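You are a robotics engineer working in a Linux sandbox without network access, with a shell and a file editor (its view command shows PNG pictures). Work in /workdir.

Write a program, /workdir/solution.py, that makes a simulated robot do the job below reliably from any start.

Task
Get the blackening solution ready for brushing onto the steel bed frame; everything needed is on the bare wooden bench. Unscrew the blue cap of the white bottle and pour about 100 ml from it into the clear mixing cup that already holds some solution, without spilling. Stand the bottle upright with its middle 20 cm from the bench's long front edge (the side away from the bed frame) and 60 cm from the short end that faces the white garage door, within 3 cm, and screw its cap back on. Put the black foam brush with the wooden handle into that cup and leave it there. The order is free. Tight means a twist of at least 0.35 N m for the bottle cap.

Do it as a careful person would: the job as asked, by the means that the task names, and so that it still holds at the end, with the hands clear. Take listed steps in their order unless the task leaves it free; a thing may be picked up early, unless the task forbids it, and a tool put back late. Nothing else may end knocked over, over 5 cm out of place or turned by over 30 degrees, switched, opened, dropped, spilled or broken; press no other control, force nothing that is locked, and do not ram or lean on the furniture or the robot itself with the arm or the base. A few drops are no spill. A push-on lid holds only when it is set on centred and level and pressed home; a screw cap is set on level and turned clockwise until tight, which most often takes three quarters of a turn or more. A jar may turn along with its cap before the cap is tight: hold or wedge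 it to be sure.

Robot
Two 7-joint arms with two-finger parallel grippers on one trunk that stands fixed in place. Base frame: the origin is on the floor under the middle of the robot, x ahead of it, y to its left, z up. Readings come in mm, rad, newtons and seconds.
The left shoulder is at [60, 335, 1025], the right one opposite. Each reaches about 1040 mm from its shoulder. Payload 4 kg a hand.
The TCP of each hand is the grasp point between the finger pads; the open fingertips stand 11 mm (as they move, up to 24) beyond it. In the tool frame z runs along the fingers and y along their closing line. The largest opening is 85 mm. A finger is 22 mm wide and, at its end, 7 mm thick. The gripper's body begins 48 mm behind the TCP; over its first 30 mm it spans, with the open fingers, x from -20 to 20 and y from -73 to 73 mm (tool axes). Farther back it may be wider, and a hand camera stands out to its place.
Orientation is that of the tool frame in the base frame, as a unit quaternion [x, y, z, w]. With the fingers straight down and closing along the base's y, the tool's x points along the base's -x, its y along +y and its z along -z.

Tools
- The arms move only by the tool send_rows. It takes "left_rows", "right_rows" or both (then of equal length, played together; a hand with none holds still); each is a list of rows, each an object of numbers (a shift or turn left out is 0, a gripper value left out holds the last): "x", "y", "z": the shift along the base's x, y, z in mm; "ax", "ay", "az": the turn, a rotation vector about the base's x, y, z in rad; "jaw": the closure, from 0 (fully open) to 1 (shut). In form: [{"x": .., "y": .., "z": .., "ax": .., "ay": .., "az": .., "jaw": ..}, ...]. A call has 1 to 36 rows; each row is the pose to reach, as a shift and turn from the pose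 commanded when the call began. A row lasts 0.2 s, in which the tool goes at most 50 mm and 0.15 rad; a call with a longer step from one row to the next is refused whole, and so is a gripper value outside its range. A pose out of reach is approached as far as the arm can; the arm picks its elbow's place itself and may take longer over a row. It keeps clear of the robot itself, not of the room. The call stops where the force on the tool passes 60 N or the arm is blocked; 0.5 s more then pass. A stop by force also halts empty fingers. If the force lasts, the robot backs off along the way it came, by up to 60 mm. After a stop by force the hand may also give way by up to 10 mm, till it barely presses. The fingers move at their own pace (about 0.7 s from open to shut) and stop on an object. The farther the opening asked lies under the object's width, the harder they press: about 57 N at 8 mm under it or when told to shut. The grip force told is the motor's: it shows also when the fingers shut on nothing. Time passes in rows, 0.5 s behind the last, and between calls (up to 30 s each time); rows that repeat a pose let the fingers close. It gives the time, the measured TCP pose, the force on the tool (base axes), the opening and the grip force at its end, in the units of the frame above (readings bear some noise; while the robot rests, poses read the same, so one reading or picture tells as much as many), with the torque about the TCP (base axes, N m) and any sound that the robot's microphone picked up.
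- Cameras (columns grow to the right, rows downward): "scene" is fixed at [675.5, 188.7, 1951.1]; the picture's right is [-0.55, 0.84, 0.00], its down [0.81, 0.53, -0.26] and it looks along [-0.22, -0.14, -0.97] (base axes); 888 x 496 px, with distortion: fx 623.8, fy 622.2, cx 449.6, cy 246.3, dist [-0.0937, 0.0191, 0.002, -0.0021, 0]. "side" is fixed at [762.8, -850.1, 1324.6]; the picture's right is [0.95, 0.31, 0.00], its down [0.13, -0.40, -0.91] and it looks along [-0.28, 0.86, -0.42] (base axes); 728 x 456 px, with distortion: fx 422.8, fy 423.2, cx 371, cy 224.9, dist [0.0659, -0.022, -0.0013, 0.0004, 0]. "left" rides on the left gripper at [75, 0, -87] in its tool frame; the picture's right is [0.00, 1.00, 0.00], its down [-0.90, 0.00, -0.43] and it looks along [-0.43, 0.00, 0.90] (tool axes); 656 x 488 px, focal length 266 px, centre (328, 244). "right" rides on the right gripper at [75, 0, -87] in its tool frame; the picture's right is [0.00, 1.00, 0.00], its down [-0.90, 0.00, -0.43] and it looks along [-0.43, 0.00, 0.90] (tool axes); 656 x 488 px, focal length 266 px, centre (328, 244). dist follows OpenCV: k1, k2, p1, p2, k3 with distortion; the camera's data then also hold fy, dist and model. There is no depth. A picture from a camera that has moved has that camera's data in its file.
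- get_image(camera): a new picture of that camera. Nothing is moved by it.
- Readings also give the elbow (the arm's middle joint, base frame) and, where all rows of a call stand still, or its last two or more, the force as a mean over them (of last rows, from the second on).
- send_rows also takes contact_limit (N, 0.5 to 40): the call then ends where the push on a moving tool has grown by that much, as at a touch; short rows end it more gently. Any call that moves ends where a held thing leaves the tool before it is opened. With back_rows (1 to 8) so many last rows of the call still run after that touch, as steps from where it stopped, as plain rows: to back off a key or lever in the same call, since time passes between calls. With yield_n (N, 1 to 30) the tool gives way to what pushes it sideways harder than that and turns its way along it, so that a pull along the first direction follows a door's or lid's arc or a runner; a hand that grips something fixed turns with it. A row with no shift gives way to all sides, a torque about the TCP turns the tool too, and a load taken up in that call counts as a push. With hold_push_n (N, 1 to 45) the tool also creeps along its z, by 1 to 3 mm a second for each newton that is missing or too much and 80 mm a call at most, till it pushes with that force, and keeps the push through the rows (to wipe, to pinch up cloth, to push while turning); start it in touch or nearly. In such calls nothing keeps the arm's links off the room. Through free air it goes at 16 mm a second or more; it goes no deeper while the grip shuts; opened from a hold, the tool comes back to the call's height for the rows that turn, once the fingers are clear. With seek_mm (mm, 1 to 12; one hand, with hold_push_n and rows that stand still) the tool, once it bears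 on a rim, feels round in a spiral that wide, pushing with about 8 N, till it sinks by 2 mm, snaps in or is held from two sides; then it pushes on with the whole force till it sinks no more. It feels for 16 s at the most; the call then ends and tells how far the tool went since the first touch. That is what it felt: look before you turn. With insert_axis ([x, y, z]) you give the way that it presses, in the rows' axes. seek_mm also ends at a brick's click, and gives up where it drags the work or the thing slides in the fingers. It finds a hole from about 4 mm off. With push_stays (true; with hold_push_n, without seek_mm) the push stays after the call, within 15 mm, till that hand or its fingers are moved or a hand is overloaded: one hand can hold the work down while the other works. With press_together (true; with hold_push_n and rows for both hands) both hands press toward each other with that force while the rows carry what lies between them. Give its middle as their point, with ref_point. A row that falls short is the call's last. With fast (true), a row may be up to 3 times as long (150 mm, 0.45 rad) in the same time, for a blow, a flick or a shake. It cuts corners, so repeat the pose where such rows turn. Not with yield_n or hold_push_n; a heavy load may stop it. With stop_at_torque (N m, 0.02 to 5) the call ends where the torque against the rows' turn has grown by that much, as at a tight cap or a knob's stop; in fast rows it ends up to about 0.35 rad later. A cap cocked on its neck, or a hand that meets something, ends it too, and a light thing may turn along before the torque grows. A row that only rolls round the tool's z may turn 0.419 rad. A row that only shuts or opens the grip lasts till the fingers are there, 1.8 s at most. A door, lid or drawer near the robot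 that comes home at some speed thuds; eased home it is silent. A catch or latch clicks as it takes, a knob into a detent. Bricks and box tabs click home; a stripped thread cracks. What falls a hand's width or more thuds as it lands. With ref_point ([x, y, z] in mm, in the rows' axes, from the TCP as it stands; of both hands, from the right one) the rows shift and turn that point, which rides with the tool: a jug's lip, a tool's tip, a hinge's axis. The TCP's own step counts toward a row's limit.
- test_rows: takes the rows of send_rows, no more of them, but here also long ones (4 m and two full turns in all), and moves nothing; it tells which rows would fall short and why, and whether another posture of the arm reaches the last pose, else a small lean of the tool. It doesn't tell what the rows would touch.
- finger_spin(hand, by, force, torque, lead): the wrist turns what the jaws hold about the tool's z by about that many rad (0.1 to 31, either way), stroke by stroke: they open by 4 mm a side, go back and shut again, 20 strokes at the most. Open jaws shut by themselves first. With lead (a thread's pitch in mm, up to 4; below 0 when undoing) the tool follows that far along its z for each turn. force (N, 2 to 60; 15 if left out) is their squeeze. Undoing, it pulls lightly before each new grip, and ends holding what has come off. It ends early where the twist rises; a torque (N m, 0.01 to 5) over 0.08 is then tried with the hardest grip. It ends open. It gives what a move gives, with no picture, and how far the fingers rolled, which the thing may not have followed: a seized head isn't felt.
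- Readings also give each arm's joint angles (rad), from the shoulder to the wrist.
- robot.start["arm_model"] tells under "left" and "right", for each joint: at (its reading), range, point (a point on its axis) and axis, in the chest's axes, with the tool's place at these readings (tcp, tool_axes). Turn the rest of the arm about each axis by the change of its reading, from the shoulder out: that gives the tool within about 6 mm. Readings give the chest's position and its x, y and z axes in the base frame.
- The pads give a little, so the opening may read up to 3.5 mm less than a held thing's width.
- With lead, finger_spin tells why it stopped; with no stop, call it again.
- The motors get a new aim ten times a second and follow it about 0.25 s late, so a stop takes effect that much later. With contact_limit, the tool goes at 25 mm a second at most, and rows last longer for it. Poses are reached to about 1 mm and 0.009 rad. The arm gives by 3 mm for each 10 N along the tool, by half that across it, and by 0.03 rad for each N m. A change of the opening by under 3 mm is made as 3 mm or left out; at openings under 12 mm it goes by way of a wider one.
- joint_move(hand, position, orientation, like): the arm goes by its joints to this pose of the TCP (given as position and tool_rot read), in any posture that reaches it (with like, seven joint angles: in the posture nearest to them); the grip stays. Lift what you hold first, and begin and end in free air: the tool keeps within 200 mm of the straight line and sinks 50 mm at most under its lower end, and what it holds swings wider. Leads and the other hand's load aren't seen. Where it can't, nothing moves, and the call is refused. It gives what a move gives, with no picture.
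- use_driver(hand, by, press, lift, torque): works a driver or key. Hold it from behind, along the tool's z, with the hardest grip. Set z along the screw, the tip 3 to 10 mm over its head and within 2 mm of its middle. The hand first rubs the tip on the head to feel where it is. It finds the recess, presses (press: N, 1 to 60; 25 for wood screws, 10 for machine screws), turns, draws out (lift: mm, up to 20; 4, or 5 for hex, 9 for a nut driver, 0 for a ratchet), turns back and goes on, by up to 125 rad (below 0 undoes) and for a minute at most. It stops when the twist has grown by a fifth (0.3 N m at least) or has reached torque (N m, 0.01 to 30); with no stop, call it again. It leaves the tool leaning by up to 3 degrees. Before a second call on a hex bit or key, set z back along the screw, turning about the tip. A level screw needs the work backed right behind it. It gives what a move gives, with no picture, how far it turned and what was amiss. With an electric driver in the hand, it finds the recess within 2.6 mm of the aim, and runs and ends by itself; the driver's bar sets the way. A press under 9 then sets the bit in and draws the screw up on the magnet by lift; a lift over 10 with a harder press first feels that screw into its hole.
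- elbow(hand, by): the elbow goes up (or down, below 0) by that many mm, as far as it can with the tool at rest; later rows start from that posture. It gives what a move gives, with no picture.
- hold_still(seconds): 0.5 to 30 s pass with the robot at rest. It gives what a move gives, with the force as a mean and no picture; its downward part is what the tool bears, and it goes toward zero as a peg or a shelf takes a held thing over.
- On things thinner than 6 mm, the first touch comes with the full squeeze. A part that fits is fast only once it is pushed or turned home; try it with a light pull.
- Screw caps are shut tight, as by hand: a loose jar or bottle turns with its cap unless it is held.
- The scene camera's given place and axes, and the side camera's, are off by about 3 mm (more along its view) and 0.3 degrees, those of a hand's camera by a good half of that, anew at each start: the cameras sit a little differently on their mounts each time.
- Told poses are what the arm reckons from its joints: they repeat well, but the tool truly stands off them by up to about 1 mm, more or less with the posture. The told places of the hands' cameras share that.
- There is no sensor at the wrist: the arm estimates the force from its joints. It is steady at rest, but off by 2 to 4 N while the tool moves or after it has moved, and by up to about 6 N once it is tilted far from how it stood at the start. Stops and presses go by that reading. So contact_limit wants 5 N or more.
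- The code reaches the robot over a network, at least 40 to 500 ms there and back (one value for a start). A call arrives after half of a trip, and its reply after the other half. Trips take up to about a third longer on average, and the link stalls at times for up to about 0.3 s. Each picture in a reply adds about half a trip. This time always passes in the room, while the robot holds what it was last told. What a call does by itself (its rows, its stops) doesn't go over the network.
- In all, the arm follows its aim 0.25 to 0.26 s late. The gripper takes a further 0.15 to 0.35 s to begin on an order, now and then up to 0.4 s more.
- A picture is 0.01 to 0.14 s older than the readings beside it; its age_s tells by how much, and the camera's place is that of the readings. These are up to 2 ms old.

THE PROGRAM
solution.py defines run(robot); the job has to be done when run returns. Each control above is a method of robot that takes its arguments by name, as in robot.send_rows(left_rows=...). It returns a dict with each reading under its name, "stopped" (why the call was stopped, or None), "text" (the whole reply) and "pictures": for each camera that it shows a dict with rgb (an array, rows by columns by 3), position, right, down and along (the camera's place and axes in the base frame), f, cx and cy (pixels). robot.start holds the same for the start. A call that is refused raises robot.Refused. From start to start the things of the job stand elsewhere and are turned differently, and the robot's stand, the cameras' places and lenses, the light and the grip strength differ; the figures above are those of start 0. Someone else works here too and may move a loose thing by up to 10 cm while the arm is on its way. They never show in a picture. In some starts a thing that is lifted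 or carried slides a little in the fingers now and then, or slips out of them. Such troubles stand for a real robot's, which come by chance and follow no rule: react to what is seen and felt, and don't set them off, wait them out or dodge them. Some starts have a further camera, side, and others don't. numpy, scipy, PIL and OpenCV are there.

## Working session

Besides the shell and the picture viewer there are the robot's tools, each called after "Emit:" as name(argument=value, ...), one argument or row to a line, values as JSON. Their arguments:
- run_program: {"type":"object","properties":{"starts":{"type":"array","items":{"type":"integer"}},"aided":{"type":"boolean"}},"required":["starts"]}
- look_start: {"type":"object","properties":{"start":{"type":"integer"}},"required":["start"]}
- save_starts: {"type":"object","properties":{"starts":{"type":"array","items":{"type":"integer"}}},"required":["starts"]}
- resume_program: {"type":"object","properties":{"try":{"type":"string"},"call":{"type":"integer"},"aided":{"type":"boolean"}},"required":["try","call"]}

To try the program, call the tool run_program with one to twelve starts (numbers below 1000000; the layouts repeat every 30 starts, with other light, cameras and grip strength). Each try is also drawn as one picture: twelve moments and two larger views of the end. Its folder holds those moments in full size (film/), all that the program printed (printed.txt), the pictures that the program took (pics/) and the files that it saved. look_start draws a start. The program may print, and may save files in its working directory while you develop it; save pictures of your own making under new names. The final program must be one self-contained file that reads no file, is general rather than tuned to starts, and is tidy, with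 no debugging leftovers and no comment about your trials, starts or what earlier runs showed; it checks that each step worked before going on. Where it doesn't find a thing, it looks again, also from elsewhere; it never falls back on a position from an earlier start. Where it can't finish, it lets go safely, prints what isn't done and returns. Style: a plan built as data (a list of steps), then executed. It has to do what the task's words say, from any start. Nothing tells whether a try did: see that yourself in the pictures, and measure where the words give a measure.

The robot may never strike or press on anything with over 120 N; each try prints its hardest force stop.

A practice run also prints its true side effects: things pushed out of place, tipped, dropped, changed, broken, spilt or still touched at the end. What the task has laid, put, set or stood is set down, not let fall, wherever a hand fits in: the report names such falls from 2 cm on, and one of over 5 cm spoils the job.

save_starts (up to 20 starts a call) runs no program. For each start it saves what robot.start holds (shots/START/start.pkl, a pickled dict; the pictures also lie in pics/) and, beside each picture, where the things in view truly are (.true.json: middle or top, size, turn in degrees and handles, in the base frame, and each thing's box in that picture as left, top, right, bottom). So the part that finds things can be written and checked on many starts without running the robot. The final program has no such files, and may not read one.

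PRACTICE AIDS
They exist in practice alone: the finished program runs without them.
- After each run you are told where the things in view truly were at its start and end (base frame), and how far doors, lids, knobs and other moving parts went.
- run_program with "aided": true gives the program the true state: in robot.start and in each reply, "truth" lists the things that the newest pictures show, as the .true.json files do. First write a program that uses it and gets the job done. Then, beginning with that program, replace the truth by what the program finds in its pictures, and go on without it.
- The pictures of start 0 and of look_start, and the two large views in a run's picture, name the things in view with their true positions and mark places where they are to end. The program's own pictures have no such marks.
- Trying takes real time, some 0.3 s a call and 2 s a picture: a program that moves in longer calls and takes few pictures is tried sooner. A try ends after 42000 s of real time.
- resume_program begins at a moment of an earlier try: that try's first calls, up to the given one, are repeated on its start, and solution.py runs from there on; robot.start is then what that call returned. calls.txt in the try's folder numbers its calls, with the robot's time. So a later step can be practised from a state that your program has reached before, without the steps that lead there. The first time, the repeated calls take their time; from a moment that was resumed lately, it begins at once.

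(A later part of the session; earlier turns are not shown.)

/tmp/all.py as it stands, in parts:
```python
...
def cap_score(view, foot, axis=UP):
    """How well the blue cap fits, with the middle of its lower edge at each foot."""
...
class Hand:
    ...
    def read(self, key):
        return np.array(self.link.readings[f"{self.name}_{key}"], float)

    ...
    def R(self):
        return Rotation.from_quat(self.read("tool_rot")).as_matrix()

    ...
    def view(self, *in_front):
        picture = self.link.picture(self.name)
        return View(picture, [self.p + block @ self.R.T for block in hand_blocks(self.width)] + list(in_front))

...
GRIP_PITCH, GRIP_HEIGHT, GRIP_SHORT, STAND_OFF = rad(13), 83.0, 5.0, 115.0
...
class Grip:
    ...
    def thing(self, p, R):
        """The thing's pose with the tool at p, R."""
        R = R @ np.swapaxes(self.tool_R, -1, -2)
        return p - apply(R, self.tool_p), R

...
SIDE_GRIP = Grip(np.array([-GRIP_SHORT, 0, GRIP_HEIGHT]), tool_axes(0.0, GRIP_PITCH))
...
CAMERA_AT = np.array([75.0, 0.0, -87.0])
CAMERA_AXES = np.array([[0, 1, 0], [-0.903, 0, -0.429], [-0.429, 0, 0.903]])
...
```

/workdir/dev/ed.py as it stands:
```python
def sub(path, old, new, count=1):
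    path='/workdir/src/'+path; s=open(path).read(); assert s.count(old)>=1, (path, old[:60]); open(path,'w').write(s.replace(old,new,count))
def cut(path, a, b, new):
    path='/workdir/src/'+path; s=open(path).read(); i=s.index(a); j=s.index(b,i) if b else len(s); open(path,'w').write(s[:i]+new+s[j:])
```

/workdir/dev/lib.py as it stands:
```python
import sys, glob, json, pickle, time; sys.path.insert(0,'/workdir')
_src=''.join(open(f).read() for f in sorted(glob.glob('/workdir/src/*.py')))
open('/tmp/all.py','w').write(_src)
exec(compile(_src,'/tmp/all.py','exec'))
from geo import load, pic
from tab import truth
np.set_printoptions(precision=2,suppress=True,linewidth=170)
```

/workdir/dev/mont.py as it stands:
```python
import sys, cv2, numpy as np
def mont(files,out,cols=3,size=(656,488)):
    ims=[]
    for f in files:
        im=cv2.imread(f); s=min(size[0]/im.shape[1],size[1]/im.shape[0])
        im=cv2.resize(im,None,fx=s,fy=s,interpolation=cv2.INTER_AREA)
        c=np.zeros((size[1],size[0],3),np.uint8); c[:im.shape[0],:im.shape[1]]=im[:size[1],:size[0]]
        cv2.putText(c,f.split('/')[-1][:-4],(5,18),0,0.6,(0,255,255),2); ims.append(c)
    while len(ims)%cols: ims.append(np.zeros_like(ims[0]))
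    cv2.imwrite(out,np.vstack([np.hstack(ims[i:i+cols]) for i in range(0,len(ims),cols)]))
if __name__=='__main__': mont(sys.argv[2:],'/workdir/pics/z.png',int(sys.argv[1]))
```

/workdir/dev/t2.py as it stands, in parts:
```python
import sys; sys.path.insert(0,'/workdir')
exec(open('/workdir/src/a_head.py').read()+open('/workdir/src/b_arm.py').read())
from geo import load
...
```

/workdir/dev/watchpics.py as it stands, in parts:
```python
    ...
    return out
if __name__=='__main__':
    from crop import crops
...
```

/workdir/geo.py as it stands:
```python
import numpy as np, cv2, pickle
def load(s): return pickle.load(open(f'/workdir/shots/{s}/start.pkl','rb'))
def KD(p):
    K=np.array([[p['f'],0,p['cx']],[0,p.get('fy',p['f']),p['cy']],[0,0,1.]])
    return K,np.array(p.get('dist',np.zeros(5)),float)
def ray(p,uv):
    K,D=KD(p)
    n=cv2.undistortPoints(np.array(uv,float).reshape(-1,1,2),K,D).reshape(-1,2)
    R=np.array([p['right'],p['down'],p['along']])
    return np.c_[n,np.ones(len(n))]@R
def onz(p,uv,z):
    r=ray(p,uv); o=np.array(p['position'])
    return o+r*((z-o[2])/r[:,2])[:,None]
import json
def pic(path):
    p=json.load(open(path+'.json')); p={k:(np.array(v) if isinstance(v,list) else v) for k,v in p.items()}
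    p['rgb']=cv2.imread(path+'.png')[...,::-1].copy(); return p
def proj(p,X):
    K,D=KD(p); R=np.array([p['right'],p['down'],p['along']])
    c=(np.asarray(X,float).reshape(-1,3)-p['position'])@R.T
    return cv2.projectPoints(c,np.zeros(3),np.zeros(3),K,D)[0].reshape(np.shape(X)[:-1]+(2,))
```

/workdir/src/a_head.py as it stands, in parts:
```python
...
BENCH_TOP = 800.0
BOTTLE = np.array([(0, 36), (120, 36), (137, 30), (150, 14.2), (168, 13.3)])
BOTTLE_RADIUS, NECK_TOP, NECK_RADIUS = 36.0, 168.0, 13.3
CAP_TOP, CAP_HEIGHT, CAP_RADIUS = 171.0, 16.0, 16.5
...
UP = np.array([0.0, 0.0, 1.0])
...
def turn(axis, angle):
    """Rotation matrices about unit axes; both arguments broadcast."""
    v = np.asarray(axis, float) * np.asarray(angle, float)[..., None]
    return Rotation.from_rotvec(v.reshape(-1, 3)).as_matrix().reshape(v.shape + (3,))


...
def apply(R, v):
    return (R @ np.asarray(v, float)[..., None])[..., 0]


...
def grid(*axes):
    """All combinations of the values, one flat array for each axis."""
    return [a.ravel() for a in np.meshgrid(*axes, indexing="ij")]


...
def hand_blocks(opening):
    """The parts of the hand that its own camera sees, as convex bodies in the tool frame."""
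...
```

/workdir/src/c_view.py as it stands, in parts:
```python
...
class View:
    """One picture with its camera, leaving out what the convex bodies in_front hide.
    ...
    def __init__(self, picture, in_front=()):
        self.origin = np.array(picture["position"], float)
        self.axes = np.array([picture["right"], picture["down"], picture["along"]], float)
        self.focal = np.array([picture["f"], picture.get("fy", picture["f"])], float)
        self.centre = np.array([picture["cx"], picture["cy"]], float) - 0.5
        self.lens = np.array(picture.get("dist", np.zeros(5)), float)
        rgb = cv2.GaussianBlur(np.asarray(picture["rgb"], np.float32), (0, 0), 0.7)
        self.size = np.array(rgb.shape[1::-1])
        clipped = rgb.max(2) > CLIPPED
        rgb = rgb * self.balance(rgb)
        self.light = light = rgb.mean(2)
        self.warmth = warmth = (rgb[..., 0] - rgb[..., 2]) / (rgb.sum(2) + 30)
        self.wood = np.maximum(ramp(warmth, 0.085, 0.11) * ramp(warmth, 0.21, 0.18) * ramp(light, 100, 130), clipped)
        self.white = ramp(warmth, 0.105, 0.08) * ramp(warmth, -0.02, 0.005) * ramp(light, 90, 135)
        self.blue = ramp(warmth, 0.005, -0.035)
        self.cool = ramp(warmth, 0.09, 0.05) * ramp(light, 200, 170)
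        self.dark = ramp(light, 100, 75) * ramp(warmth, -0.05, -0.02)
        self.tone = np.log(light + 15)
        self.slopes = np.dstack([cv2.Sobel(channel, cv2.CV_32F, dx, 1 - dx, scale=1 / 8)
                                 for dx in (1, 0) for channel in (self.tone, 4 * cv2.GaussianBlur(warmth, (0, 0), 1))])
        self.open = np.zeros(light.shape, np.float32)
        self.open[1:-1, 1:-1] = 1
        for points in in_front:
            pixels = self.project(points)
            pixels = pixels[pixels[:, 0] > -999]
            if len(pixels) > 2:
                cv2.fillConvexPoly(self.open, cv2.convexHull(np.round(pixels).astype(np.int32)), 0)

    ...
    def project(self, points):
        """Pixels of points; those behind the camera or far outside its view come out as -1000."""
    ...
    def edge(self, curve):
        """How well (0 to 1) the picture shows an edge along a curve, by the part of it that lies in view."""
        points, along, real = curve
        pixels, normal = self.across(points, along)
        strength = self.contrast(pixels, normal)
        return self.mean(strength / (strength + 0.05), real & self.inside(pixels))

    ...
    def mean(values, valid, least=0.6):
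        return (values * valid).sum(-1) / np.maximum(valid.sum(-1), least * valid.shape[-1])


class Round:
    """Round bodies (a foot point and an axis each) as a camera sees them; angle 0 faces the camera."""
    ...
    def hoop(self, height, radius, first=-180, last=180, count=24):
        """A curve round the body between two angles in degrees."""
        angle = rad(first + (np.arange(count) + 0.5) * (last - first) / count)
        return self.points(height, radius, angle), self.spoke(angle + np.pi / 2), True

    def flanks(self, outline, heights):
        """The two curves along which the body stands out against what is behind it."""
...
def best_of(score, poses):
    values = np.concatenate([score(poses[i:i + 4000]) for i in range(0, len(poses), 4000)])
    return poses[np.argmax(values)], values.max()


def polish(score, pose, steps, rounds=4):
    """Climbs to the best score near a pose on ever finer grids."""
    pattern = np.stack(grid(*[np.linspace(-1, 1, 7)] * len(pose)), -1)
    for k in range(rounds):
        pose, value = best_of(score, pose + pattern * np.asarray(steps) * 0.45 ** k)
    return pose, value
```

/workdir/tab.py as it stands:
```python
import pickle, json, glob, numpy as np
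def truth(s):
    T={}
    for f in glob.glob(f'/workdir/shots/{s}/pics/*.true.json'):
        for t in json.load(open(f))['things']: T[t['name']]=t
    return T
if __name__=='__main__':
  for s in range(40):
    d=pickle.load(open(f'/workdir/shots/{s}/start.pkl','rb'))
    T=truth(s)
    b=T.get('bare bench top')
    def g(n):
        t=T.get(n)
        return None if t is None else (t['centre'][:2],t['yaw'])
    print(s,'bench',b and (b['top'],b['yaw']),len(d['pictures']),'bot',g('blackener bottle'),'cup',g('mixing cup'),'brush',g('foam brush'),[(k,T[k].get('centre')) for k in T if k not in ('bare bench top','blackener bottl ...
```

View /workdir/pics/z.png

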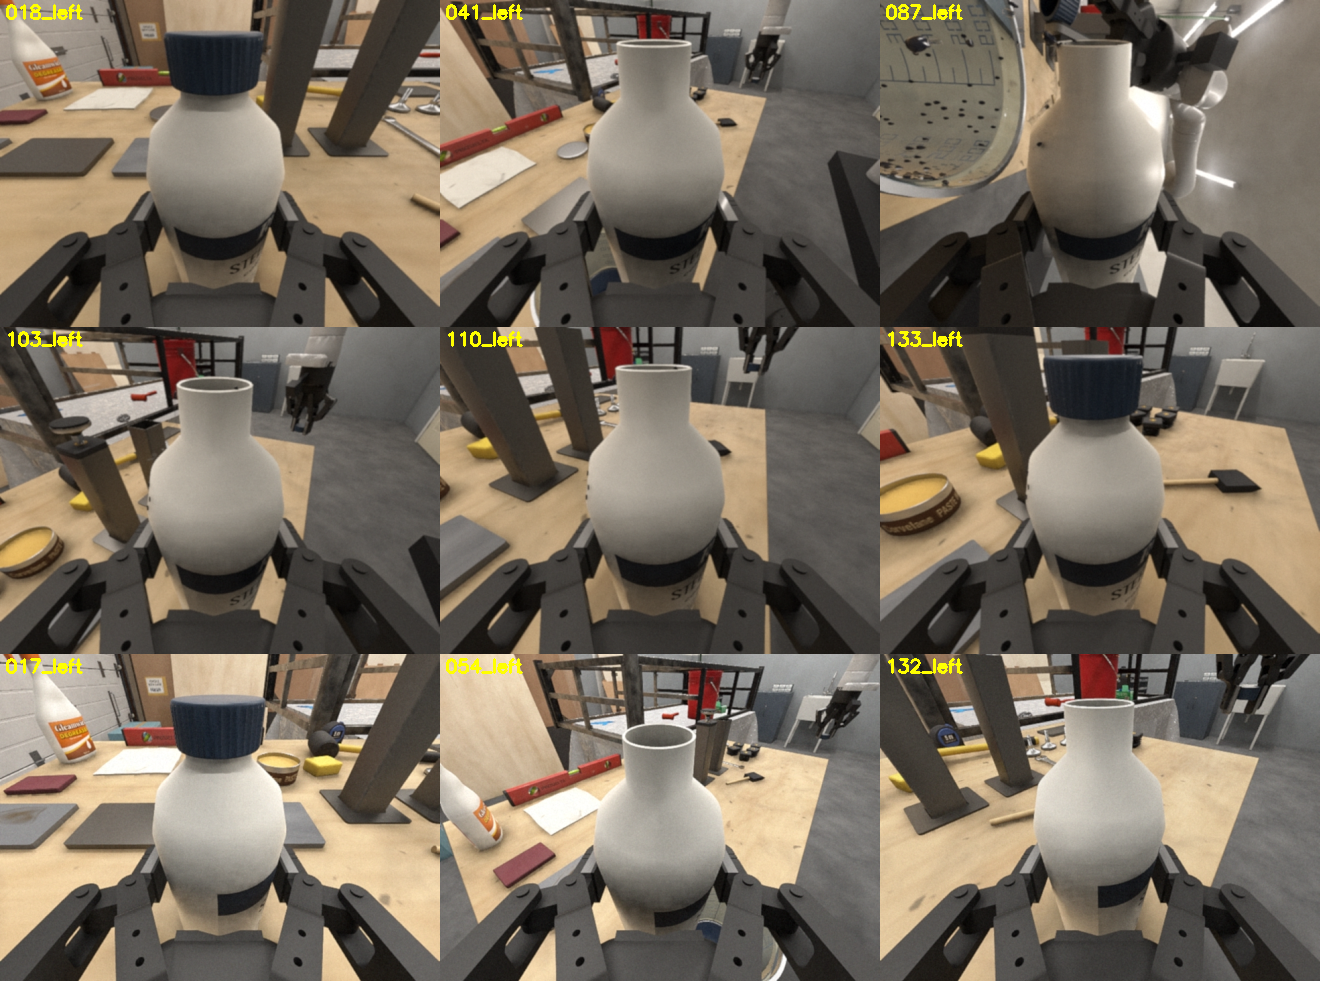

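```bash
cd /workdir/dev && cat > h1.py <<'E'
from lib import *
def tool_of(p):
    A=np.array([p['right'],p['down'],p['along']]); R=Rotation.from_matrix(A.T@CAMERA_AXES).as_matrix()
    return np.array(p['position'])-R@CAMERA_AT,R
def held_score(view, foot, axis, capped):
    body = Round(view, foot, axis)
    sides = view.edge(body.flanks(BOTTLE, np.linspace(112, 152, 16)))
    if capped:
        return sides + cap_score(view, foot + (CAP_TOP - CAP_HEIGHT) * axis, axis) + 0.3*view.edge(body.hoop(CAP_TOP, CAP_RADIUS, -60, 60, 8))
    return sides + 0.6*view.edge(body.flanks(BOTTLE, np.linspace(153, 166, 5))) + 0.8*view.edge(body.hoop(NECK_TOP, NECK_RADIUS-0.5, count=24))
def fit(v,tp,R,capped,tilt=True):
    foot,axes=SIDE_GRIP.thing(tp,R)
    def f(P):
        ax=apply(axes@turn((0,1,0),P[:,3]/100),UP) if tilt else np.broadcast_to(axes[:,2],(len(P),3))
        return held_score(v,foot+GRIP_HEIGHT*axes[:,2]+P[:,:3]@axes.T-GRIP_HEIGHT*ax,ax,capped)
    P=np.stack(grid(np.arange(-14,14.1,2),np.arange(-3,3.1,1),np.arange(-30,10,1.)),-1)
    if tilt: P=np.c_[P,0*P[:,0]]
    p,val=best_of(f,P)
    return polish(f,p,(3,1.5,2,4)[:len(p)],3)
if __name__=='__main__':
  for s in map(int,sys.argv[1:]):
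    for f in sorted(glob.glob(f'/workdir/runs/007_start{s}/pics/*_left.json')):
        p=pic(f[:-5]); tp,R=tool_of(p)
        rgb=p['rgb'][200:260,300:356].reshape(-1,3).mean(0)
        v=View(p,[tp+b@R.T for b in hand_blocks(68.5)])
        if abs(tp[2]-1155)<30 or tp[2]>1165: continue
        capped=v.blue[60:130,290:366].mean()>0.3
        t=time.time(); a,va=fit(v,tp,R,capped,False); t=time.time()-t
        if va<0.9: continue
        b,vb=fit(v,tp,R,capped,True)
        print(s,f[-13:-10],'cap' if capped else '   ','z %.0f'%tp[2],a,'%.2f'%va,b,'%.2f'%vb,'%.1fs'%t)
E
python3 h1.py 0 8 & python3 h1.py 7 5 > /tmp/b.txt; wait; cat /tmp/b.txt
```

```text
0 012     z 883 [10.1  -0.78  7.  ] 0.92 [11.06 -0.88  6.87 -1.01] 0.93 0.1s
0 018 cap z 884 [4.8  1.27 1.3 ] 1.35 [3.5  1.77 0.47 4.06] 1.40 0.1s
0 019 cap z 884 [4.45 1.17 1.43] 1.37 [3.35 1.8  0.47 4.39] 1.40 0.1s
0 041     z 1031 [4.55 2.1  4.13] 1.36 [ 7.86  2.    2.13 -4.81] 1.38 0.1s
0 076     z 967 [3.55 1.9  2.3 ] 1.35 [3.51 1.9  2.23 0.06] 1.35 0.1s
0 079     z 968 [7.   1.   2.13] 1.30 [3.51 1.88 2.3  0.06] 1.38 0.1s
0 082     z 969 [3.55 1.9  2.3 ] 1.41 [ 3.55  1.9   2.3  -0.27] 1.41 0.1s
0 087     z 970 [7.   1.   2.13] 1.34 [5.3  1.   2.67 5.53] 1.37 0.1s
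0 092     z 970 [7.25 0.9  2.  ] 1.33 [ 7.45  0.9   2.   -0.33] 1.34 0.1s
0 095     z 1031 [-1.55  1.72 -1.7 ] 1.51 [-2.76  1.72 -1.7   1.28] 1.58 0.1s
0 103     z 1031 [ 0.25  1.5  -2.  ] 1.33 [ 3.5   1.72 -1.2  -4.  ] 1.41 0.1s
0 110     z 883 [4.55 2.1  3.  ] 1.32 [ 6.96  2.1   2.7  -3.67] 1.34 0.1s
0 119     z 883 [4.49 2.1  2.97] 1.29 [ 5.3   2.1   2.83 -0.81] 1.30 0.1s
0 122     z 883 [5.71 2.4  0.16] 0.99 [5.55 2.4  0.13 0.39] 0.99 0.1s
0 127 cap z 883 [4.14 1.9  2.3 ] 1.35 [3.4  1.9  2.13 1.12] 1.36 0.1s
0 133 cap z 901 [3.8  1.77 2.3 ] 1.49 [3.25 1.77 2.16 1.  ] 1.50 0.1s
0 138     z 883 [ 2.25 -0.1   7.5 ] 1.13 [ 4.65  0.    7.   -2.94] 1.12 0.1s
8 011     z 883 [  0.45  -1.   -20.3 ] 1.02 [  1.    -1.   -20.14  -1.06] 1.02 0.1s
8 017 cap z 884 [ 7.25 -0.28 -2.5 ] 1.41 [ 5.5  -0.23 -3.14  3.  ] 1.42 0.1s
8 022 cap z 902 [ 6.45 -0.5  -2.3 ] 1.49 [ 7.29 -0.5  -2.   -1.39] 1.50 0.1s
8 029 cap z 883 [ 6.1  -0.23 -0.7 ] 1.46 [ 5.9  -0.23 -0.7   0.27] 1.46 0.1s
8 030 cap z 883 [ 5.9  -0.23 -0.7 ] 1.47 [ 5.65 -0.23 -0.84  0.6 ] 1.47 0.1s
8 054     z 1031 [ 8.55 -0.6   9.13] 1.25 [13.   -0.8   8.87 -2.13] 1.26 0.1s
8 066     z 1032 [ 6.25 -0.78  3.13] 1.29 [ 6.   -0.88  3.13 -0.21] 1.30 0.1s
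8 072     z 1031 [  0.65   0.35 -10.54] 1.21 [ 5.96  0.4  -9.67 -6.07] 1.46 0.1s
8 084     z 1031 [-4.65  0.22 -8.56] 1.23 [ 0.96 -0.1  -9.13 -3.6 ] 1.35 0.1s
8 090     z 1031 [-3.75  0.1  -8.87] 1.25 [ 0.51 -0.1  -9.13 -3.27] 1.34 0.1s
8 101     z 1031 [  2.   0. -11.] 1.20 [ 5.96  0.4  -9.8  -6.07] 1.45 0.1s
8 107     z 1031 [-4.45  0.22 -8.63] 1.22 [ 0.51 -0.1  -9.13 -3.27] 1.33 0.1s
8 118     z 1030 [  2.25   0.   -11.  ] 1.21 [ 5.75  0.4  -9.8  -5.8 ] 1.45 0.1s
8 125     z 1032 [ 1.45  2.38 11.  ] 1.32 [ 1.2   2.38 11.    0.33] 1.33 0.1s
8 132     z 883 [6.5  0.33 0.16] 1.35 [10.29  0.3   0.   -4.6 ] 1.34 0.1s
8 141     z 883 [7. 0. 0.] 1.25 [ 7.41  0.22  0.43 -1.41] 1.26 0.1s
8 144     z 884 [ 6.3  -3.62  6.  ] 1.20 [ 6.1  -3.73  6.   -0.27] 1.20 0.1s
8 149     z 884 [ 7.94  0.   -0.86] 1.23 [12.35  0.12 -1.   -5.2 ] 1.28 0.1s
8 150     z 884 [ 7.94  0.1  -0.86] 1.23 [ 9.26  0.83  0.04 -5.41] 1.30 0.1s
8 158     z 884 [ 8.39  0.   -0.86] 1.23 [ 9.05  0.72  0.04 -4.54] 1.29 0.1s
8 166     z 884 [ 8.26  0.02 -0.84] 1.25 [ 9.3   0.72  0.04 -4.81] 1.29 0.1s
8 174     z 884 [ 7.04  0.22 -0.7 ] 1.26 [ 9.45  0.78  0.17 -5.41] 1.30 0.1s
8 182     z 901 [ 1.25  0.6  -8.5 ] 1.36 [ 7.1   0.55 -9.44 -2.67] 1.43 0.1s
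8 187     z 882 [-11.8   2.6   1.1] 0.96 [-11.65   3.     1.     1.93] 0.98 0.1s
8 188     z 882 [ 1.8 -0.1 -7.7] 0.95 [ 6.35  0.   -7.8  -5.47] 0.98 0.1s
7 017 cap z 884 [ 1.8  -1.12 -0.53] 1.45 [ 1.8  -1.12 -0.53  0.  ] 1.45 0.1s
7 018 cap z 884 [ 2.9  -2.85 -0.97] 1.43 [-0.41 -2.85 -1.44  4.41] 1.45 0.1s
7 041     z 1031 [ 2.55 -2.77 -3.3 ] 1.24 [ 4.35 -2.52 -3.17 -4.21] 1.32 0.1s
7 071     z 967 [-8.35 -2.6  -5.37] 1.26 [-7.86 -2.62 -5.4  -0.6 ] 1.27 0.1s
7 075     z 967 [-7.74 -2.73 -5.5 ] 1.27 [-7.7  -2.62 -5.37 -0.6 ] 1.29 0.1s
7 079     z 969 [-10.2  -3.1  -5. ] 1.21 [-9.96 -3.1  -5.   -0.33] 1.21 0.1s
7 084     z 970 [-7.2  -2.5  -5.67] 1.21 [-7.2  -2.5  -5.67 -0.06] 1.21 0.1s
7 087     z 1031 [-6.29 -2.1  -5.97] 1.18 [-3.04 -2.1  -6.13 -3.87] 1.21 0.1s
7 094     z 1030 [-6.41 -2.23 -5.87] 1.37 [-6.25 -2.2  -5.83 -0.33] 1.37 0.1s
7 101     z 883 [ 2.26 -2.27  0.77] 1.43 [ 4.3  -2.27  0.6  -3.4 ] 1.45 0.1s
7 110     z 883 [ 3.94 -2.67  0.43] 1.39 [ 3.94 -2.67  0.43  0.  ] 1.39 0.1s
7 113 cap z 883 [ 3.4 -1.6  5. ] 1.31 [ 1.04 -1.4   4.83  1.53] 1.34 0.1s
7 118 cap z 883 [ 3.35 -1.5   0.13] 1.44 [ 4.35 -1.4   0.3  -1.39] 1.46 0.1s
7 123 cap z 902 [ 3.65 -1.5  -0.14] 1.47 [ 3.55 -2.5  -1.47  4.87] 1.46 0.1s
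7 128     z 884 [13.8 -0.4  6. ] 0.98 [13.65 -0.6   5.57  1.6 ] 0.99 0.1s
5 012     z 883 [  0.26   0.88 -29.34] 1.10 [  0.1    0.88 -29.07  -0.33] 1.11 0.1s
5 014 cap z 883 [17.35  2.73  5.7 ] 0.94 [17.76  2.73  5.7  -0.81] 0.94 0.1s
5 018 cap z 884 [ 7.15  0.38 -2.3 ] 1.39 [ 5.75  0.4  -2.37  1.39] 1.41 0.1s
5 022 cap z 901 [ 6.9   0.4  -2.17] 1.34 [ 6.1   0.9  -1.47 -1.53] 1.34 0.1s
5 030 cap z 883 [ 7.5   0.22 -1.84] 1.31 [ 8.   -0.6  -0.37 -4.6 ] 1.34 0.1s
5 031 cap z 883 [ 7.71  0.12 -1.84] 1.31 [ 8.4  -0.6  -0.5  -4.33] 1.34 0.1s
5 056     z 1030 [ 5.75 -0.5  -1.3 ] 1.41 [ 4.8  -0.5  -1.    2.88] 1.40 0.1s
5 065     z 1031 [ 5.96 -0.5  -1.3 ] 1.39 [ 5.45 -0.5  -1.    2.07] 1.39 0.1s
5 071     z 1032 [ 5.75 -0.5  -1.3 ] 1.40 [ 4.75 -0.5  -1.    2.73] 1.39 0.1s
5 080     z 1031 [ 5.25 -0.4  -1.17] 1.37 [ 5.   -0.4  -1.3   0.33] 1.37 0.1s
5 086     z 1031 [ 5.75 -0.5  -1.3 ] 1.39 [ 5.   -0.5  -1.    2.34] 1.39 0.1s
5 120     z 969 [ 0.35 -0.5  -0.53] 1.28 [-3.55 -0.78 -0.14  4.41] 1.37 0.1s
5 123     z 969 [ 1.16 -0.4  -0.67] 1.30 [-3.06 -0.78 -0.17  4.08] 1.37 0.1s
5 128     z 971 [-2.16 -1.33  0.13] 1.33 [-3.9  -1.23  0.    2.4 ] 1.37 0.1s
5 132     z 972 [-2.16 -1.23  0.13] 1.35 [-3.8  -1.23  0.16  2.07] 1.39 0.1s
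5 136     z 1032 [ 4.74 -0.23 -1.17] 1.42 [ 4.49 -0.23 -1.17  0.33] 1.42 0.1s
5 143     z 1032 [ 2.05 -0.1  -0.84] 1.26 [ 1.55 -0.1  -0.86  0.79] 1.27 0.1s
5 150     z 884 [ 4.86  0.5  -1.14] 1.25 [ 4.65  0.5  -1.   -0.27] 1.25 0.1s
5 159     z 884 [ 6.84  0.   -1.17] 1.35 [ 6.75 -0.1  -1.3   0.6 ] 1.35 0.1s
5 161 cap z 884 [6.2  0.78 3.7 ] 1.29 [ 7.2   0.78  4.13 -2.14] 1.30 0.1s
5 166 cap z 884 [ 7.3  -0.67 -1.33] 1.30 [ 6.2  -0.28 -2.3   3.87] 1.31 0.1s
5 171 cap z 901 [ 7.35  0.72 -1.33] 1.37 [ 5.59  0.38 -1.7   1.74] 1.38 0.1s
5 176     z 883 [  5.1    0.72 -30.77] 1.03 [  5.35   0.72 -30.7   -0.46] 1.03 0.1s
```

```bash
cd /workdir/dev && cat > h2.py <<'E'
from h1 import *
import re
ims=[]
for s,n in ((0,110),(7,101),(5,56),(8,132),(8,54),(8,125)):
    p=pic(f'/workdir/runs/007_start{s}/pics/{n:03d}_left'); tp,R=tool_of(p); v=View(p)
    foot,axes=SIDE_GRIP.thing(tp,R); b=Round(v,foot,axes[:,2])
    K=2.0; M=np.array([[K,0,-(328-115)*K],[0,K,-30*K]])
    im=cv2.warpAffine(p['rgb'][...,::-1].copy(),M,(460,600),flags=cv2.INTER_CUBIC)
    pts,_,real=b.flanks(BOTTLE,np.arange(90,168,3.))
    for a in v.project(np.vstack([pts[real],b.hoop(168,13.3)[0]])): cv2.circle(im,tuple(int(x) for x in np.round(M@np.r_[a,1])),1,(0,0,255),-1)
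    ims.append(im)
cv2.imwrite('/workdir/pics/z.png',np.vstack([np.hstack(ims[:3]),np.hstack(ims[3:])]))
E
python3 h2.py
```

```text
(no output)
```

View /workdir/pics/z.png

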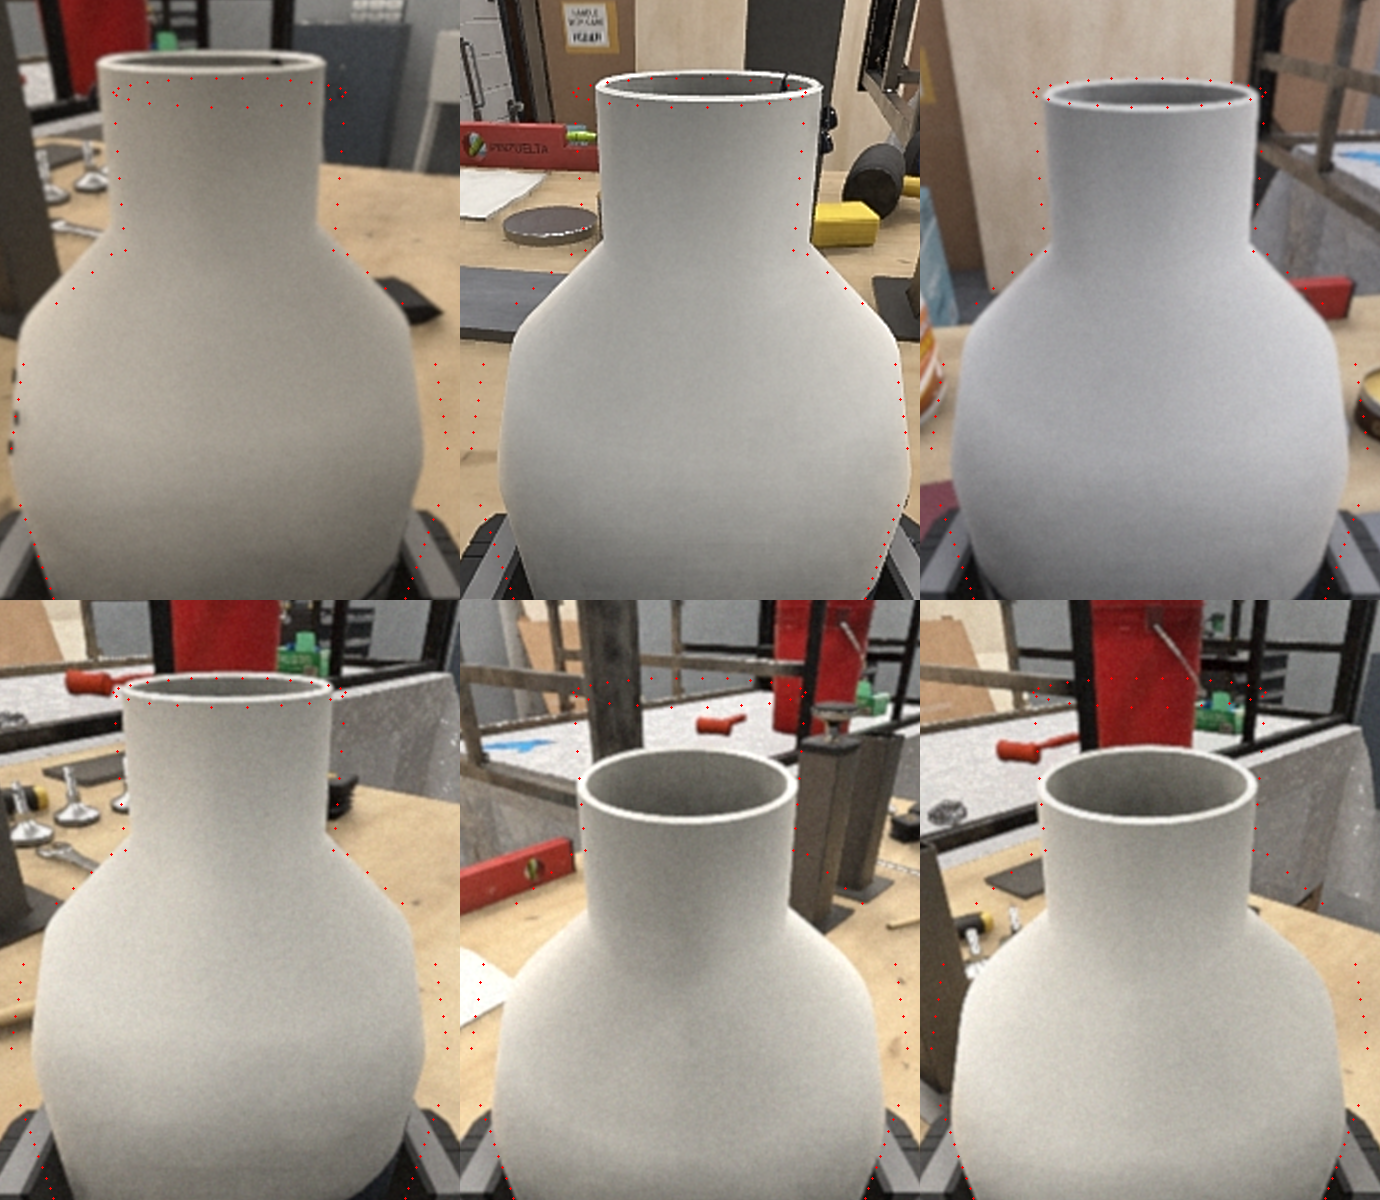

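```bash
cd /workdir/dev && cat > h3.py <<'E'
from h1 import *
from scipy.optimize import minimize
V=[]
for s,n,dz in ((0,110,3),(7,101,1),(5,56,-1),(8,132,0),(8,54,-10),(8,125,-10),(5,159,-1),(7,94,-6),(0,103,-2),(5,136,-1)):
    p=pic(f'/workdir/runs/007_start{s}/pics/{n:03d}_left'); tp,R=tool_of(p); v=View(p,[tp+b@R.T for b in hand_blocks(68.5)])
    V.append([v,*SIDE_GRIP.thing(tp,R),np.array([2,0,dz],float)])
def outline(x): return np.array([(0,36),(x[0],36),(x[1],x[2]),(x[3],x[4]),(168,x[4])])
def sc(v,foot,axes,P,O):
    b=Round(v,foot+P@axes.T,axes[:,2])
    return 2*v.edge(b.flanks(O,np.linspace(100,166,45)))+0.8*v.edge(b.hoop(168,O[-1,1]-0.5,count=24))
x=np.array([120,138,27.5,150.5,13.2])
for it in range(6):
    O=outline(x)
    for w in V:
        v,foot,axes,P=w
        G=P+np.stack(grid(np.arange(-5,5.1,1),np.arange(-3,3.1,.5),np.arange(-2,2.1,.5)),-1)
        P,_=best_of(lambda P:sc(v,foot,axes,P,O),G); w[3],val=polish(lambda P:sc(v,foot,axes,P,O),P,(1,.5,.5),2)
    f=lambda x:-np.mean([sc(v,foot,axes,P[None],outline(x))[0] for v,foot,axes,P in V])
    for k in range(5):
        xs=[x+np.eye(5)[k]*d for d in np.arange(-2,2.01,0.2)*(0.3 if k==4 else 1)]; x=min(xs,key=f)
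    print(x,-f(x))
for w in V: print(w[3])
E
python3 h3.py
```

```text
[118.2  138.    27.3  150.9   13.32] 1.6683492280990788
[116.2  138.    27.3  150.9   13.38] 1.7591016995957716
[114.2  138.4   27.3  150.9   13.44] 1.8206457057653698
[113.6  138.4   27.5  150.7   13.44] 1.8399665186835623
[113.6  138.2   27.5  150.9   13.44] 1.8473337449029341
[113.6  138.    27.5  150.9   13.44] 1.8515557139037302
[0.45 2.09 2.58]
[-0.93 -2.24  0.48]
[ 2.   -0.15 -0.76]
[4.28 0.24 0.32]
[-4.6   0.24 -8.59]
[-4.85  0.33 -8.56]
[ 2.95  0.26 -0.76]
[-6.57 -2.07 -5.77]
[-2.6   1.82 -1.93]
[ 2.52 -0.   -0.83]
```

```bash
cd /workdir/dev && python3 - <<'E'
from ed import *
sub('a_head.py',"BOTTLE = np.array([(0, 36), (120, 36), (137, 30), (150, 14.2), (168, 13.3)])","BOTTLE = np.array([(0, 36), (114, 36), (138, 27.5), (151, 13.4), (168, 13.4)])")
sub('a_head.py',"36.0, 168.0, 13.3","36.0, 168.0, 13.4")
s=open('h1.py').read()
i=s.index('def held_score'); j=s.index('def fit')
s=s[:i]+'''def held_score(view, foot, axis, capped):
    body = Round(view, foot, axis)
    if capped:
        top = cap_score(view, foot + (CAP_TOP - CAP_HEIGHT) * axis, axis)
    else:
        top = view.edge(body.hoop(NECK_TOP, NECK_RADIUS - 0.5))
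    return 0.7*view.edge(body.flanks(BOTTLE, np.linspace(100, 153 if capped else 166, 30))) + 0.3*top
'''+s[j:]
s=s.replace('va<0.9','va<0.45')
open('h1.py','w').write(s)
E
python3 h1.py 0 8 & python3 h1.py 7 5 > /tmp/b.txt; wait; cat /tmp/b.txt
```

```text
0 018 cap z 884 [0.3  2.   1.56] 0.68 [-1.25  1.9   1.83  3.66] 0.71 0.2s
0 019 cap z 884 [1.2  2.   2.16] 0.68 [-1.25  1.9   1.83  3.79] 0.71 0.2s
0 041     z 1031 [0.29 2.1  1.83] 0.63 [-2.55  2.    1.33  5.2 ] 0.63 0.1s
0 076     z 967 [1.55 1.88 2.37] 0.59 [1.35 1.8  2.43 0.06] 0.59 0.1s
0 079     z 968 [1.75 1.88 2.37] 0.61 [-0.61  1.9   2.13  3.67] 0.59 0.1s
0 082     z 969 [1.65 1.88 2.37] 0.62 [1.35 1.9  2.43 0.06] 0.61 0.1s
0 087     z 970 [1.55 1.77 2.5 ] 0.62 [-1.41  1.9   2.    3.67] 0.60 0.1s
0 092     z 970 [2.   1.77 2.37] 0.62 [-1.16  1.88  2.13  3.67] 0.61 0.1s
0 095     z 1031 [-2.39  1.77 -1.54] 0.69 [-1.9   1.77 -1.84 -1.06] 0.71 0.1s
0 103     z 1031 [-2.35  1.72 -1.47] 0.65 [-1.1   1.77 -1.17 -1.93] 0.65 0.1s
0 110     z 883 [0.35 2.   2.53] 0.65 [ 1.75  2.1   2.86 -2.13] 0.66 0.1s
0 119     z 883 [0.15 2.12 2.56] 0.63 [0.35 2.12 2.56 0.81] 0.63 0.1s
0 127 cap z 883 [0.45 2.23 2.3 ] 0.63 [-1.45  2.12  2.37  4.33] 0.65 0.2s
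0 133 cap z 901 [0.1  2.12 2.4 ] 0.70 [-1.9   2.23  2.7   4.74] 0.73 0.2s
8 017 cap z 884 [ 2.25  0.38 -1.1 ] 0.68 [ 3.4   0.38 -0.53 -1.87] 0.69 0.1s
8 022 cap z 902 [ 1.45  0.33 -1.87] 0.64 [-0.65  0.33 -1.67  3.79] 0.67 0.2s
8 029 cap z 883 [ 1.45  0.1  -0.3 ] 0.65 [ 0.05  0.   -0.3   4.2 ] 0.67 0.2s
8 030 cap z 883 [ 1.49  0.1  -0.3 ] 0.65 [-0.15  0.   -0.3   4.47] 0.67 0.2s
8 054     z 1031 [-4.94  0.22 -8.5 ] 0.62 [-1.1   0.22 -8.46 -5.47] 0.66 0.1s
8 066     z 1032 [-4.96  0.22 -8.46] 0.62 [-1.1   0.22 -8.6  -5.2 ] 0.66 0.1s
8 072     z 1031 [-4.96  0.22 -8.5 ] 0.62 [-3.45  0.22 -8.33 -2.07] 0.66 0.1s
8 084     z 1031 [-4.86  0.22 -8.53] 0.63 [-3.65  0.22 -8.37 -1.66] 0.66 0.1s
8 090     z 1031 [-5.15  0.22 -8.37] 0.63 [-3.65  0.22 -8.37 -1.66] 0.66 0.1s
8 101     z 1031 [-5.1   0.22 -8.5 ] 0.62 [-3.25  0.22 -8.37 -2.2 ] 0.66 0.1s
8 107     z 1031 [-4.96  0.22 -8.5 ] 0.62 [-3.45  0.22 -8.33 -2.07] 0.66 0.1s
8 118     z 1030 [-5.04  0.12 -8.47] 0.63 [-3.45  0.22 -8.33 -2.07] 0.67 0.1s
8 125     z 1032 [-4.96  0.27 -8.53] 0.63 [-3.05  0.38 -8.5  -2.07] 0.66 0.1s
8 132     z 883 [ 4.35  0.22 -0.3 ] 0.65 [2.   0.22 0.   3.67] 0.65 0.1s
8 141     z 883 [4.45 0.22 0.3 ] 0.61 [ 2.75  0.12 -0.14  3.54] 0.63 0.1s
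8 144     z 884 [5.2  0.27 0.3 ] 0.54 [ 4.1   0.12 -0.14  2.28] 0.55 0.1s
8 149     z 884 [ 2.5   0.62 -0.17] 0.62 [ 2.5   0.62 -0.17  0.  ] 0.62 0.1s
8 150     z 884 [ 2.5   0.62 -0.17] 0.62 [ 3.3   0.62 -0.3  -0.81] 0.62 0.1s
8 158     z 884 [ 2.7   0.7  -0.17] 0.62 [ 3.15  0.62 -0.3  -0.33] 0.62 0.1s
8 166     z 884 [ 2.9   0.62 -0.3 ] 0.62 [ 3.35  0.62 -0.3  -0.33] 0.62 0.1s
8 174     z 884 [ 2.9  0.6 -0.3] 0.62 [ 3.25  0.62 -0.3  -0.33] 0.62 0.1s
8 182     z 901 [ 0.49  0.38 -8.17] 0.68 [ 1.7   0.38 -8.3  -1.06] 0.69 0.1s
7 017 cap z 884 [-2.65 -2.   -0.3 ] 0.67 [-4.   -1.9  -0.17  3.79] 0.69 0.2s
7 018 cap z 884 [-2.45 -2.   -0.3 ] 0.67 [-4.   -1.9  -0.17  3.79] 0.69 0.2s
7 041     z 1031 [-4.16 -2.02 -2.53] 0.63 [-3.71 -2.02 -2.53 -0.87] 0.63 0.1s
7 071     z 967 [-6.   -2.   -5.87] 0.62 [-5.14 -2.   -5.87 -1.14] 0.63 0.1s
7 075     z 967 [-6.2  -2.1  -5.87] 0.63 [-5.59 -2.1  -5.83 -0.93] 0.64 0.1s
7 079     z 969 [-5.8 -2.  -6. ] 0.62 [-5.75 -2.   -5.87 -0.33] 0.62 0.1s
7 084     z 970 [-5.55 -2.   -6.  ] 0.64 [-5.45 -2.   -6.   -0.4 ] 0.64 0.1s
7 087     z 1031 [-6.16 -2.23 -5.87] 0.62 [-5.2  -2.23 -5.87 -1.14] 0.63 0.1s
7 094     z 1030 [-6.7 -2.1 -5.7] 0.74 [-6.1  -2.1  -5.7  -0.87] 0.75 0.1s
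7 101     z 883 [-1.06 -2.27  0.47] 0.73 [-1.3  -2.23  0.47  0.73] 0.73 0.1s
7 110     z 883 [-0.65 -2.17  0.5 ] 0.67 [-1.41 -2.17  0.5   1.06] 0.67 0.1s
7 113 cap z 883 [-1.1  -2.27  0.16] 0.61 [-0.39 -2.27  0.3  -1.28] 0.62 0.2s
7 118 cap z 883 [-1.   -2.12  0.16] 0.67 [-1.61 -2.23  0.46  2.61] 0.68 0.2s
7 123 cap z 902 [-0.8  -2.23  0.33] 0.71 [-1.9  -2.23  0.47  2.86] 0.72 0.2s
5 018 cap z 884 [ 2.45  0.22 -1.17] 0.63 [ 0.04  0.22 -1.5   3.34] 0.65 0.1s
5 022 cap z 901 [ 1.65  0.22 -1.63] 0.61 [ 1.51  0.22 -1.63  0.06] 0.61 0.2s
5 030 cap z 883 [ 1.8   0.   -1.17] 0.59 [ 2.59  0.   -1.14 -1.12] 0.59 0.2s
5 031 cap z 883 [ 1.8   0.   -1.17] 0.60 [ 2.59  0.   -1.14 -1.12] 0.60 0.2s
5 056     z 1030 [ 2.16 -0.23 -0.84] 0.66 [ 1.65 -0.23 -0.84  0.67] 0.67 0.1s
5 065     z 1031 [ 2.16 -0.23 -0.84] 0.66 [ 0.39 -0.23 -0.7   3.67] 0.66 0.1s
5 071     z 1032 [ 2.16 -0.23 -0.84] 0.66 [ 1.65 -0.23 -0.84  0.67] 0.67 0.1s
5 080     z 1031 [ 2.2  -0.12 -0.84] 0.66 [ 0.59 -0.23 -0.7   3.4 ] 0.66 0.1s
5 086     z 1031 [ 2.16 -0.12 -0.84] 0.66 [ 0.35 -0.12 -0.7   3.67] 0.66 0.1s
5 120     z 969 [ 2.    0.   -0.63] 0.61 [ 1.2   0.   -0.63  2.13] 0.63 0.1s
5 123     z 969 [ 2.    0.1  -0.77] 0.61 [ 1.2  0.  -0.5  2.4] 0.63 0.1s
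5 128     z 971 [ 1.7  0.1 -0.8] 0.56 [ 0.96  0.07 -0.63  3.  ] 0.58 0.1s
5 132     z 972 [-2.   -1.    0.16] 0.55 [ 1.45  0.1  -0.67  2.94] 0.58 0.1s
5 136     z 1032 [ 2.3   0.   -0.84] 0.65 [ 1.96  0.   -0.86  0.52] 0.65 0.1s
5 143     z 1032 [ 2.16  0.12 -0.84] 0.61 [ 1.75  0.12 -0.84  0.67] 0.61 0.1s
5 150     z 884 [ 2.75  0.22 -0.84] 0.64 [ 2.45  0.22 -0.84  0.4 ] 0.64 0.1s
5 159     z 884 [ 4.3   0.   -0.84] 0.64 [ 2.95  0.   -0.84  1.8 ] 0.65 0.1s
5 161 cap z 884 [ 2.55  0.   -1.  ] 0.55 [ 4.45  0.   -1.   -3.27] 0.56 0.2s
5 166 cap z 884 [ 3.9  0.1 -0.7] 0.62 [ 1.96  0.1  -0.86  2.73] 0.63 0.2s
5 171 cap z 901 [ 3.45  0.   -0.63] 0.65 [ 2.04  0.   -0.84  2.61] 0.67 0.2s
```

```bash
cd /workdir
grep -n "brush" runs/007_start1/printed.txt | head -12 | cut -c1-150; for s in 0 1 7 9 11; do echo $s; ls runs/007_start$s/pics/*right.png | xargs -n1 basename | tr '\n' ' ' | sed 's/_right.png//g'; echo; done
```

```text
5:    t 0 brush far [ 602.6  -278.58    6.13] 0.89
14:    t 25 brush far [ 602.61 -278.66    6.13] 0.89
49:    t 176 brush far [ 603.06 -278.72    6.13] 0.88
60:    t 278 brush far [ 602.7  -278.54    6.13] 0.89
63:    t 302 ===== put the brush into the cup
64:    t 302 brush far [ 602.78 -278.58    6.13] 0.89
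67:    brush direct 0.00 right [-72.     0.    18.35] [ 0.  0. -1.] [1. 0. 0.]
69:    t 308 brush close [ 598.87 -280.11    6.14] 0.51
70:    t 310 brush close [ 586.88 -226.51    6.13] 0.48
72:    t 315 brush far [ 590.32 -225.72    6.12] 0.88
73:    brush direct 0.00 right [-72.     0.    18.35] [ 0.  0. -1.] [1. 0. 0.]
75:    t 320 brush close [ 587.55 -227.49    6.12] 0.52
0
000 003 023 025 032 035 050 052 055 057 059 061 063 066 068 070 072 075 078 081 086 090 094 114 116 149 151 159 161 168 175 177 182 189 191 198 200 207 209 216 221 228 230 237 239 246 248 255 257 262 269 271 278 280 287 289 296 301 
1
000 003 035 038 044 048 060 062 065 067 069 071 073 075 078 080 082 084 086 090 094 099 102 122 124 154 156 162 164 170 172 178 180 185 191 193 199 201 207 209 215 217 222 228 230 236 238 244 246 252 254 259 265 267 273 275 281 283 289 291 296 
7
000 003 023 025 032 036 045 048 050 053 055 057 059 061 064 066 068 070 073 078 083 086 105 107 137 139 145 147 153 155 161 163 168 174 176 182 184 190 192 198 200 205 211 213 219 221 227 229 235 237 242 248 250 256 258 264 266 272 274 279 
9
000 003 025 028 034 038 048 053 063 068 078 083 093 098 114 116 148 150 158 160 164 167 175 179 182 
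11
000 003 036 038 045 049 063 065 068 070 072 074 076 079 081 083 085 087 091 095 100 103 125 127 157 159 164 166 172 176 179 
```

```bash
cd /workdir && python3 - <<'E'
import sys; sys.path.insert(0,'dev')
from mont import mont
f=lambda s,n:f'runs/007_start{s}/pics/{n:03d}_right.png'
mont([f(0,149),f(0,151),f(7,139),f(11,157),f(11,159),f(11,164),f(0,32),f(0,35),f(0,114)],'pics/z.png',3,(480,357))
E
```

```text
(no output)
```

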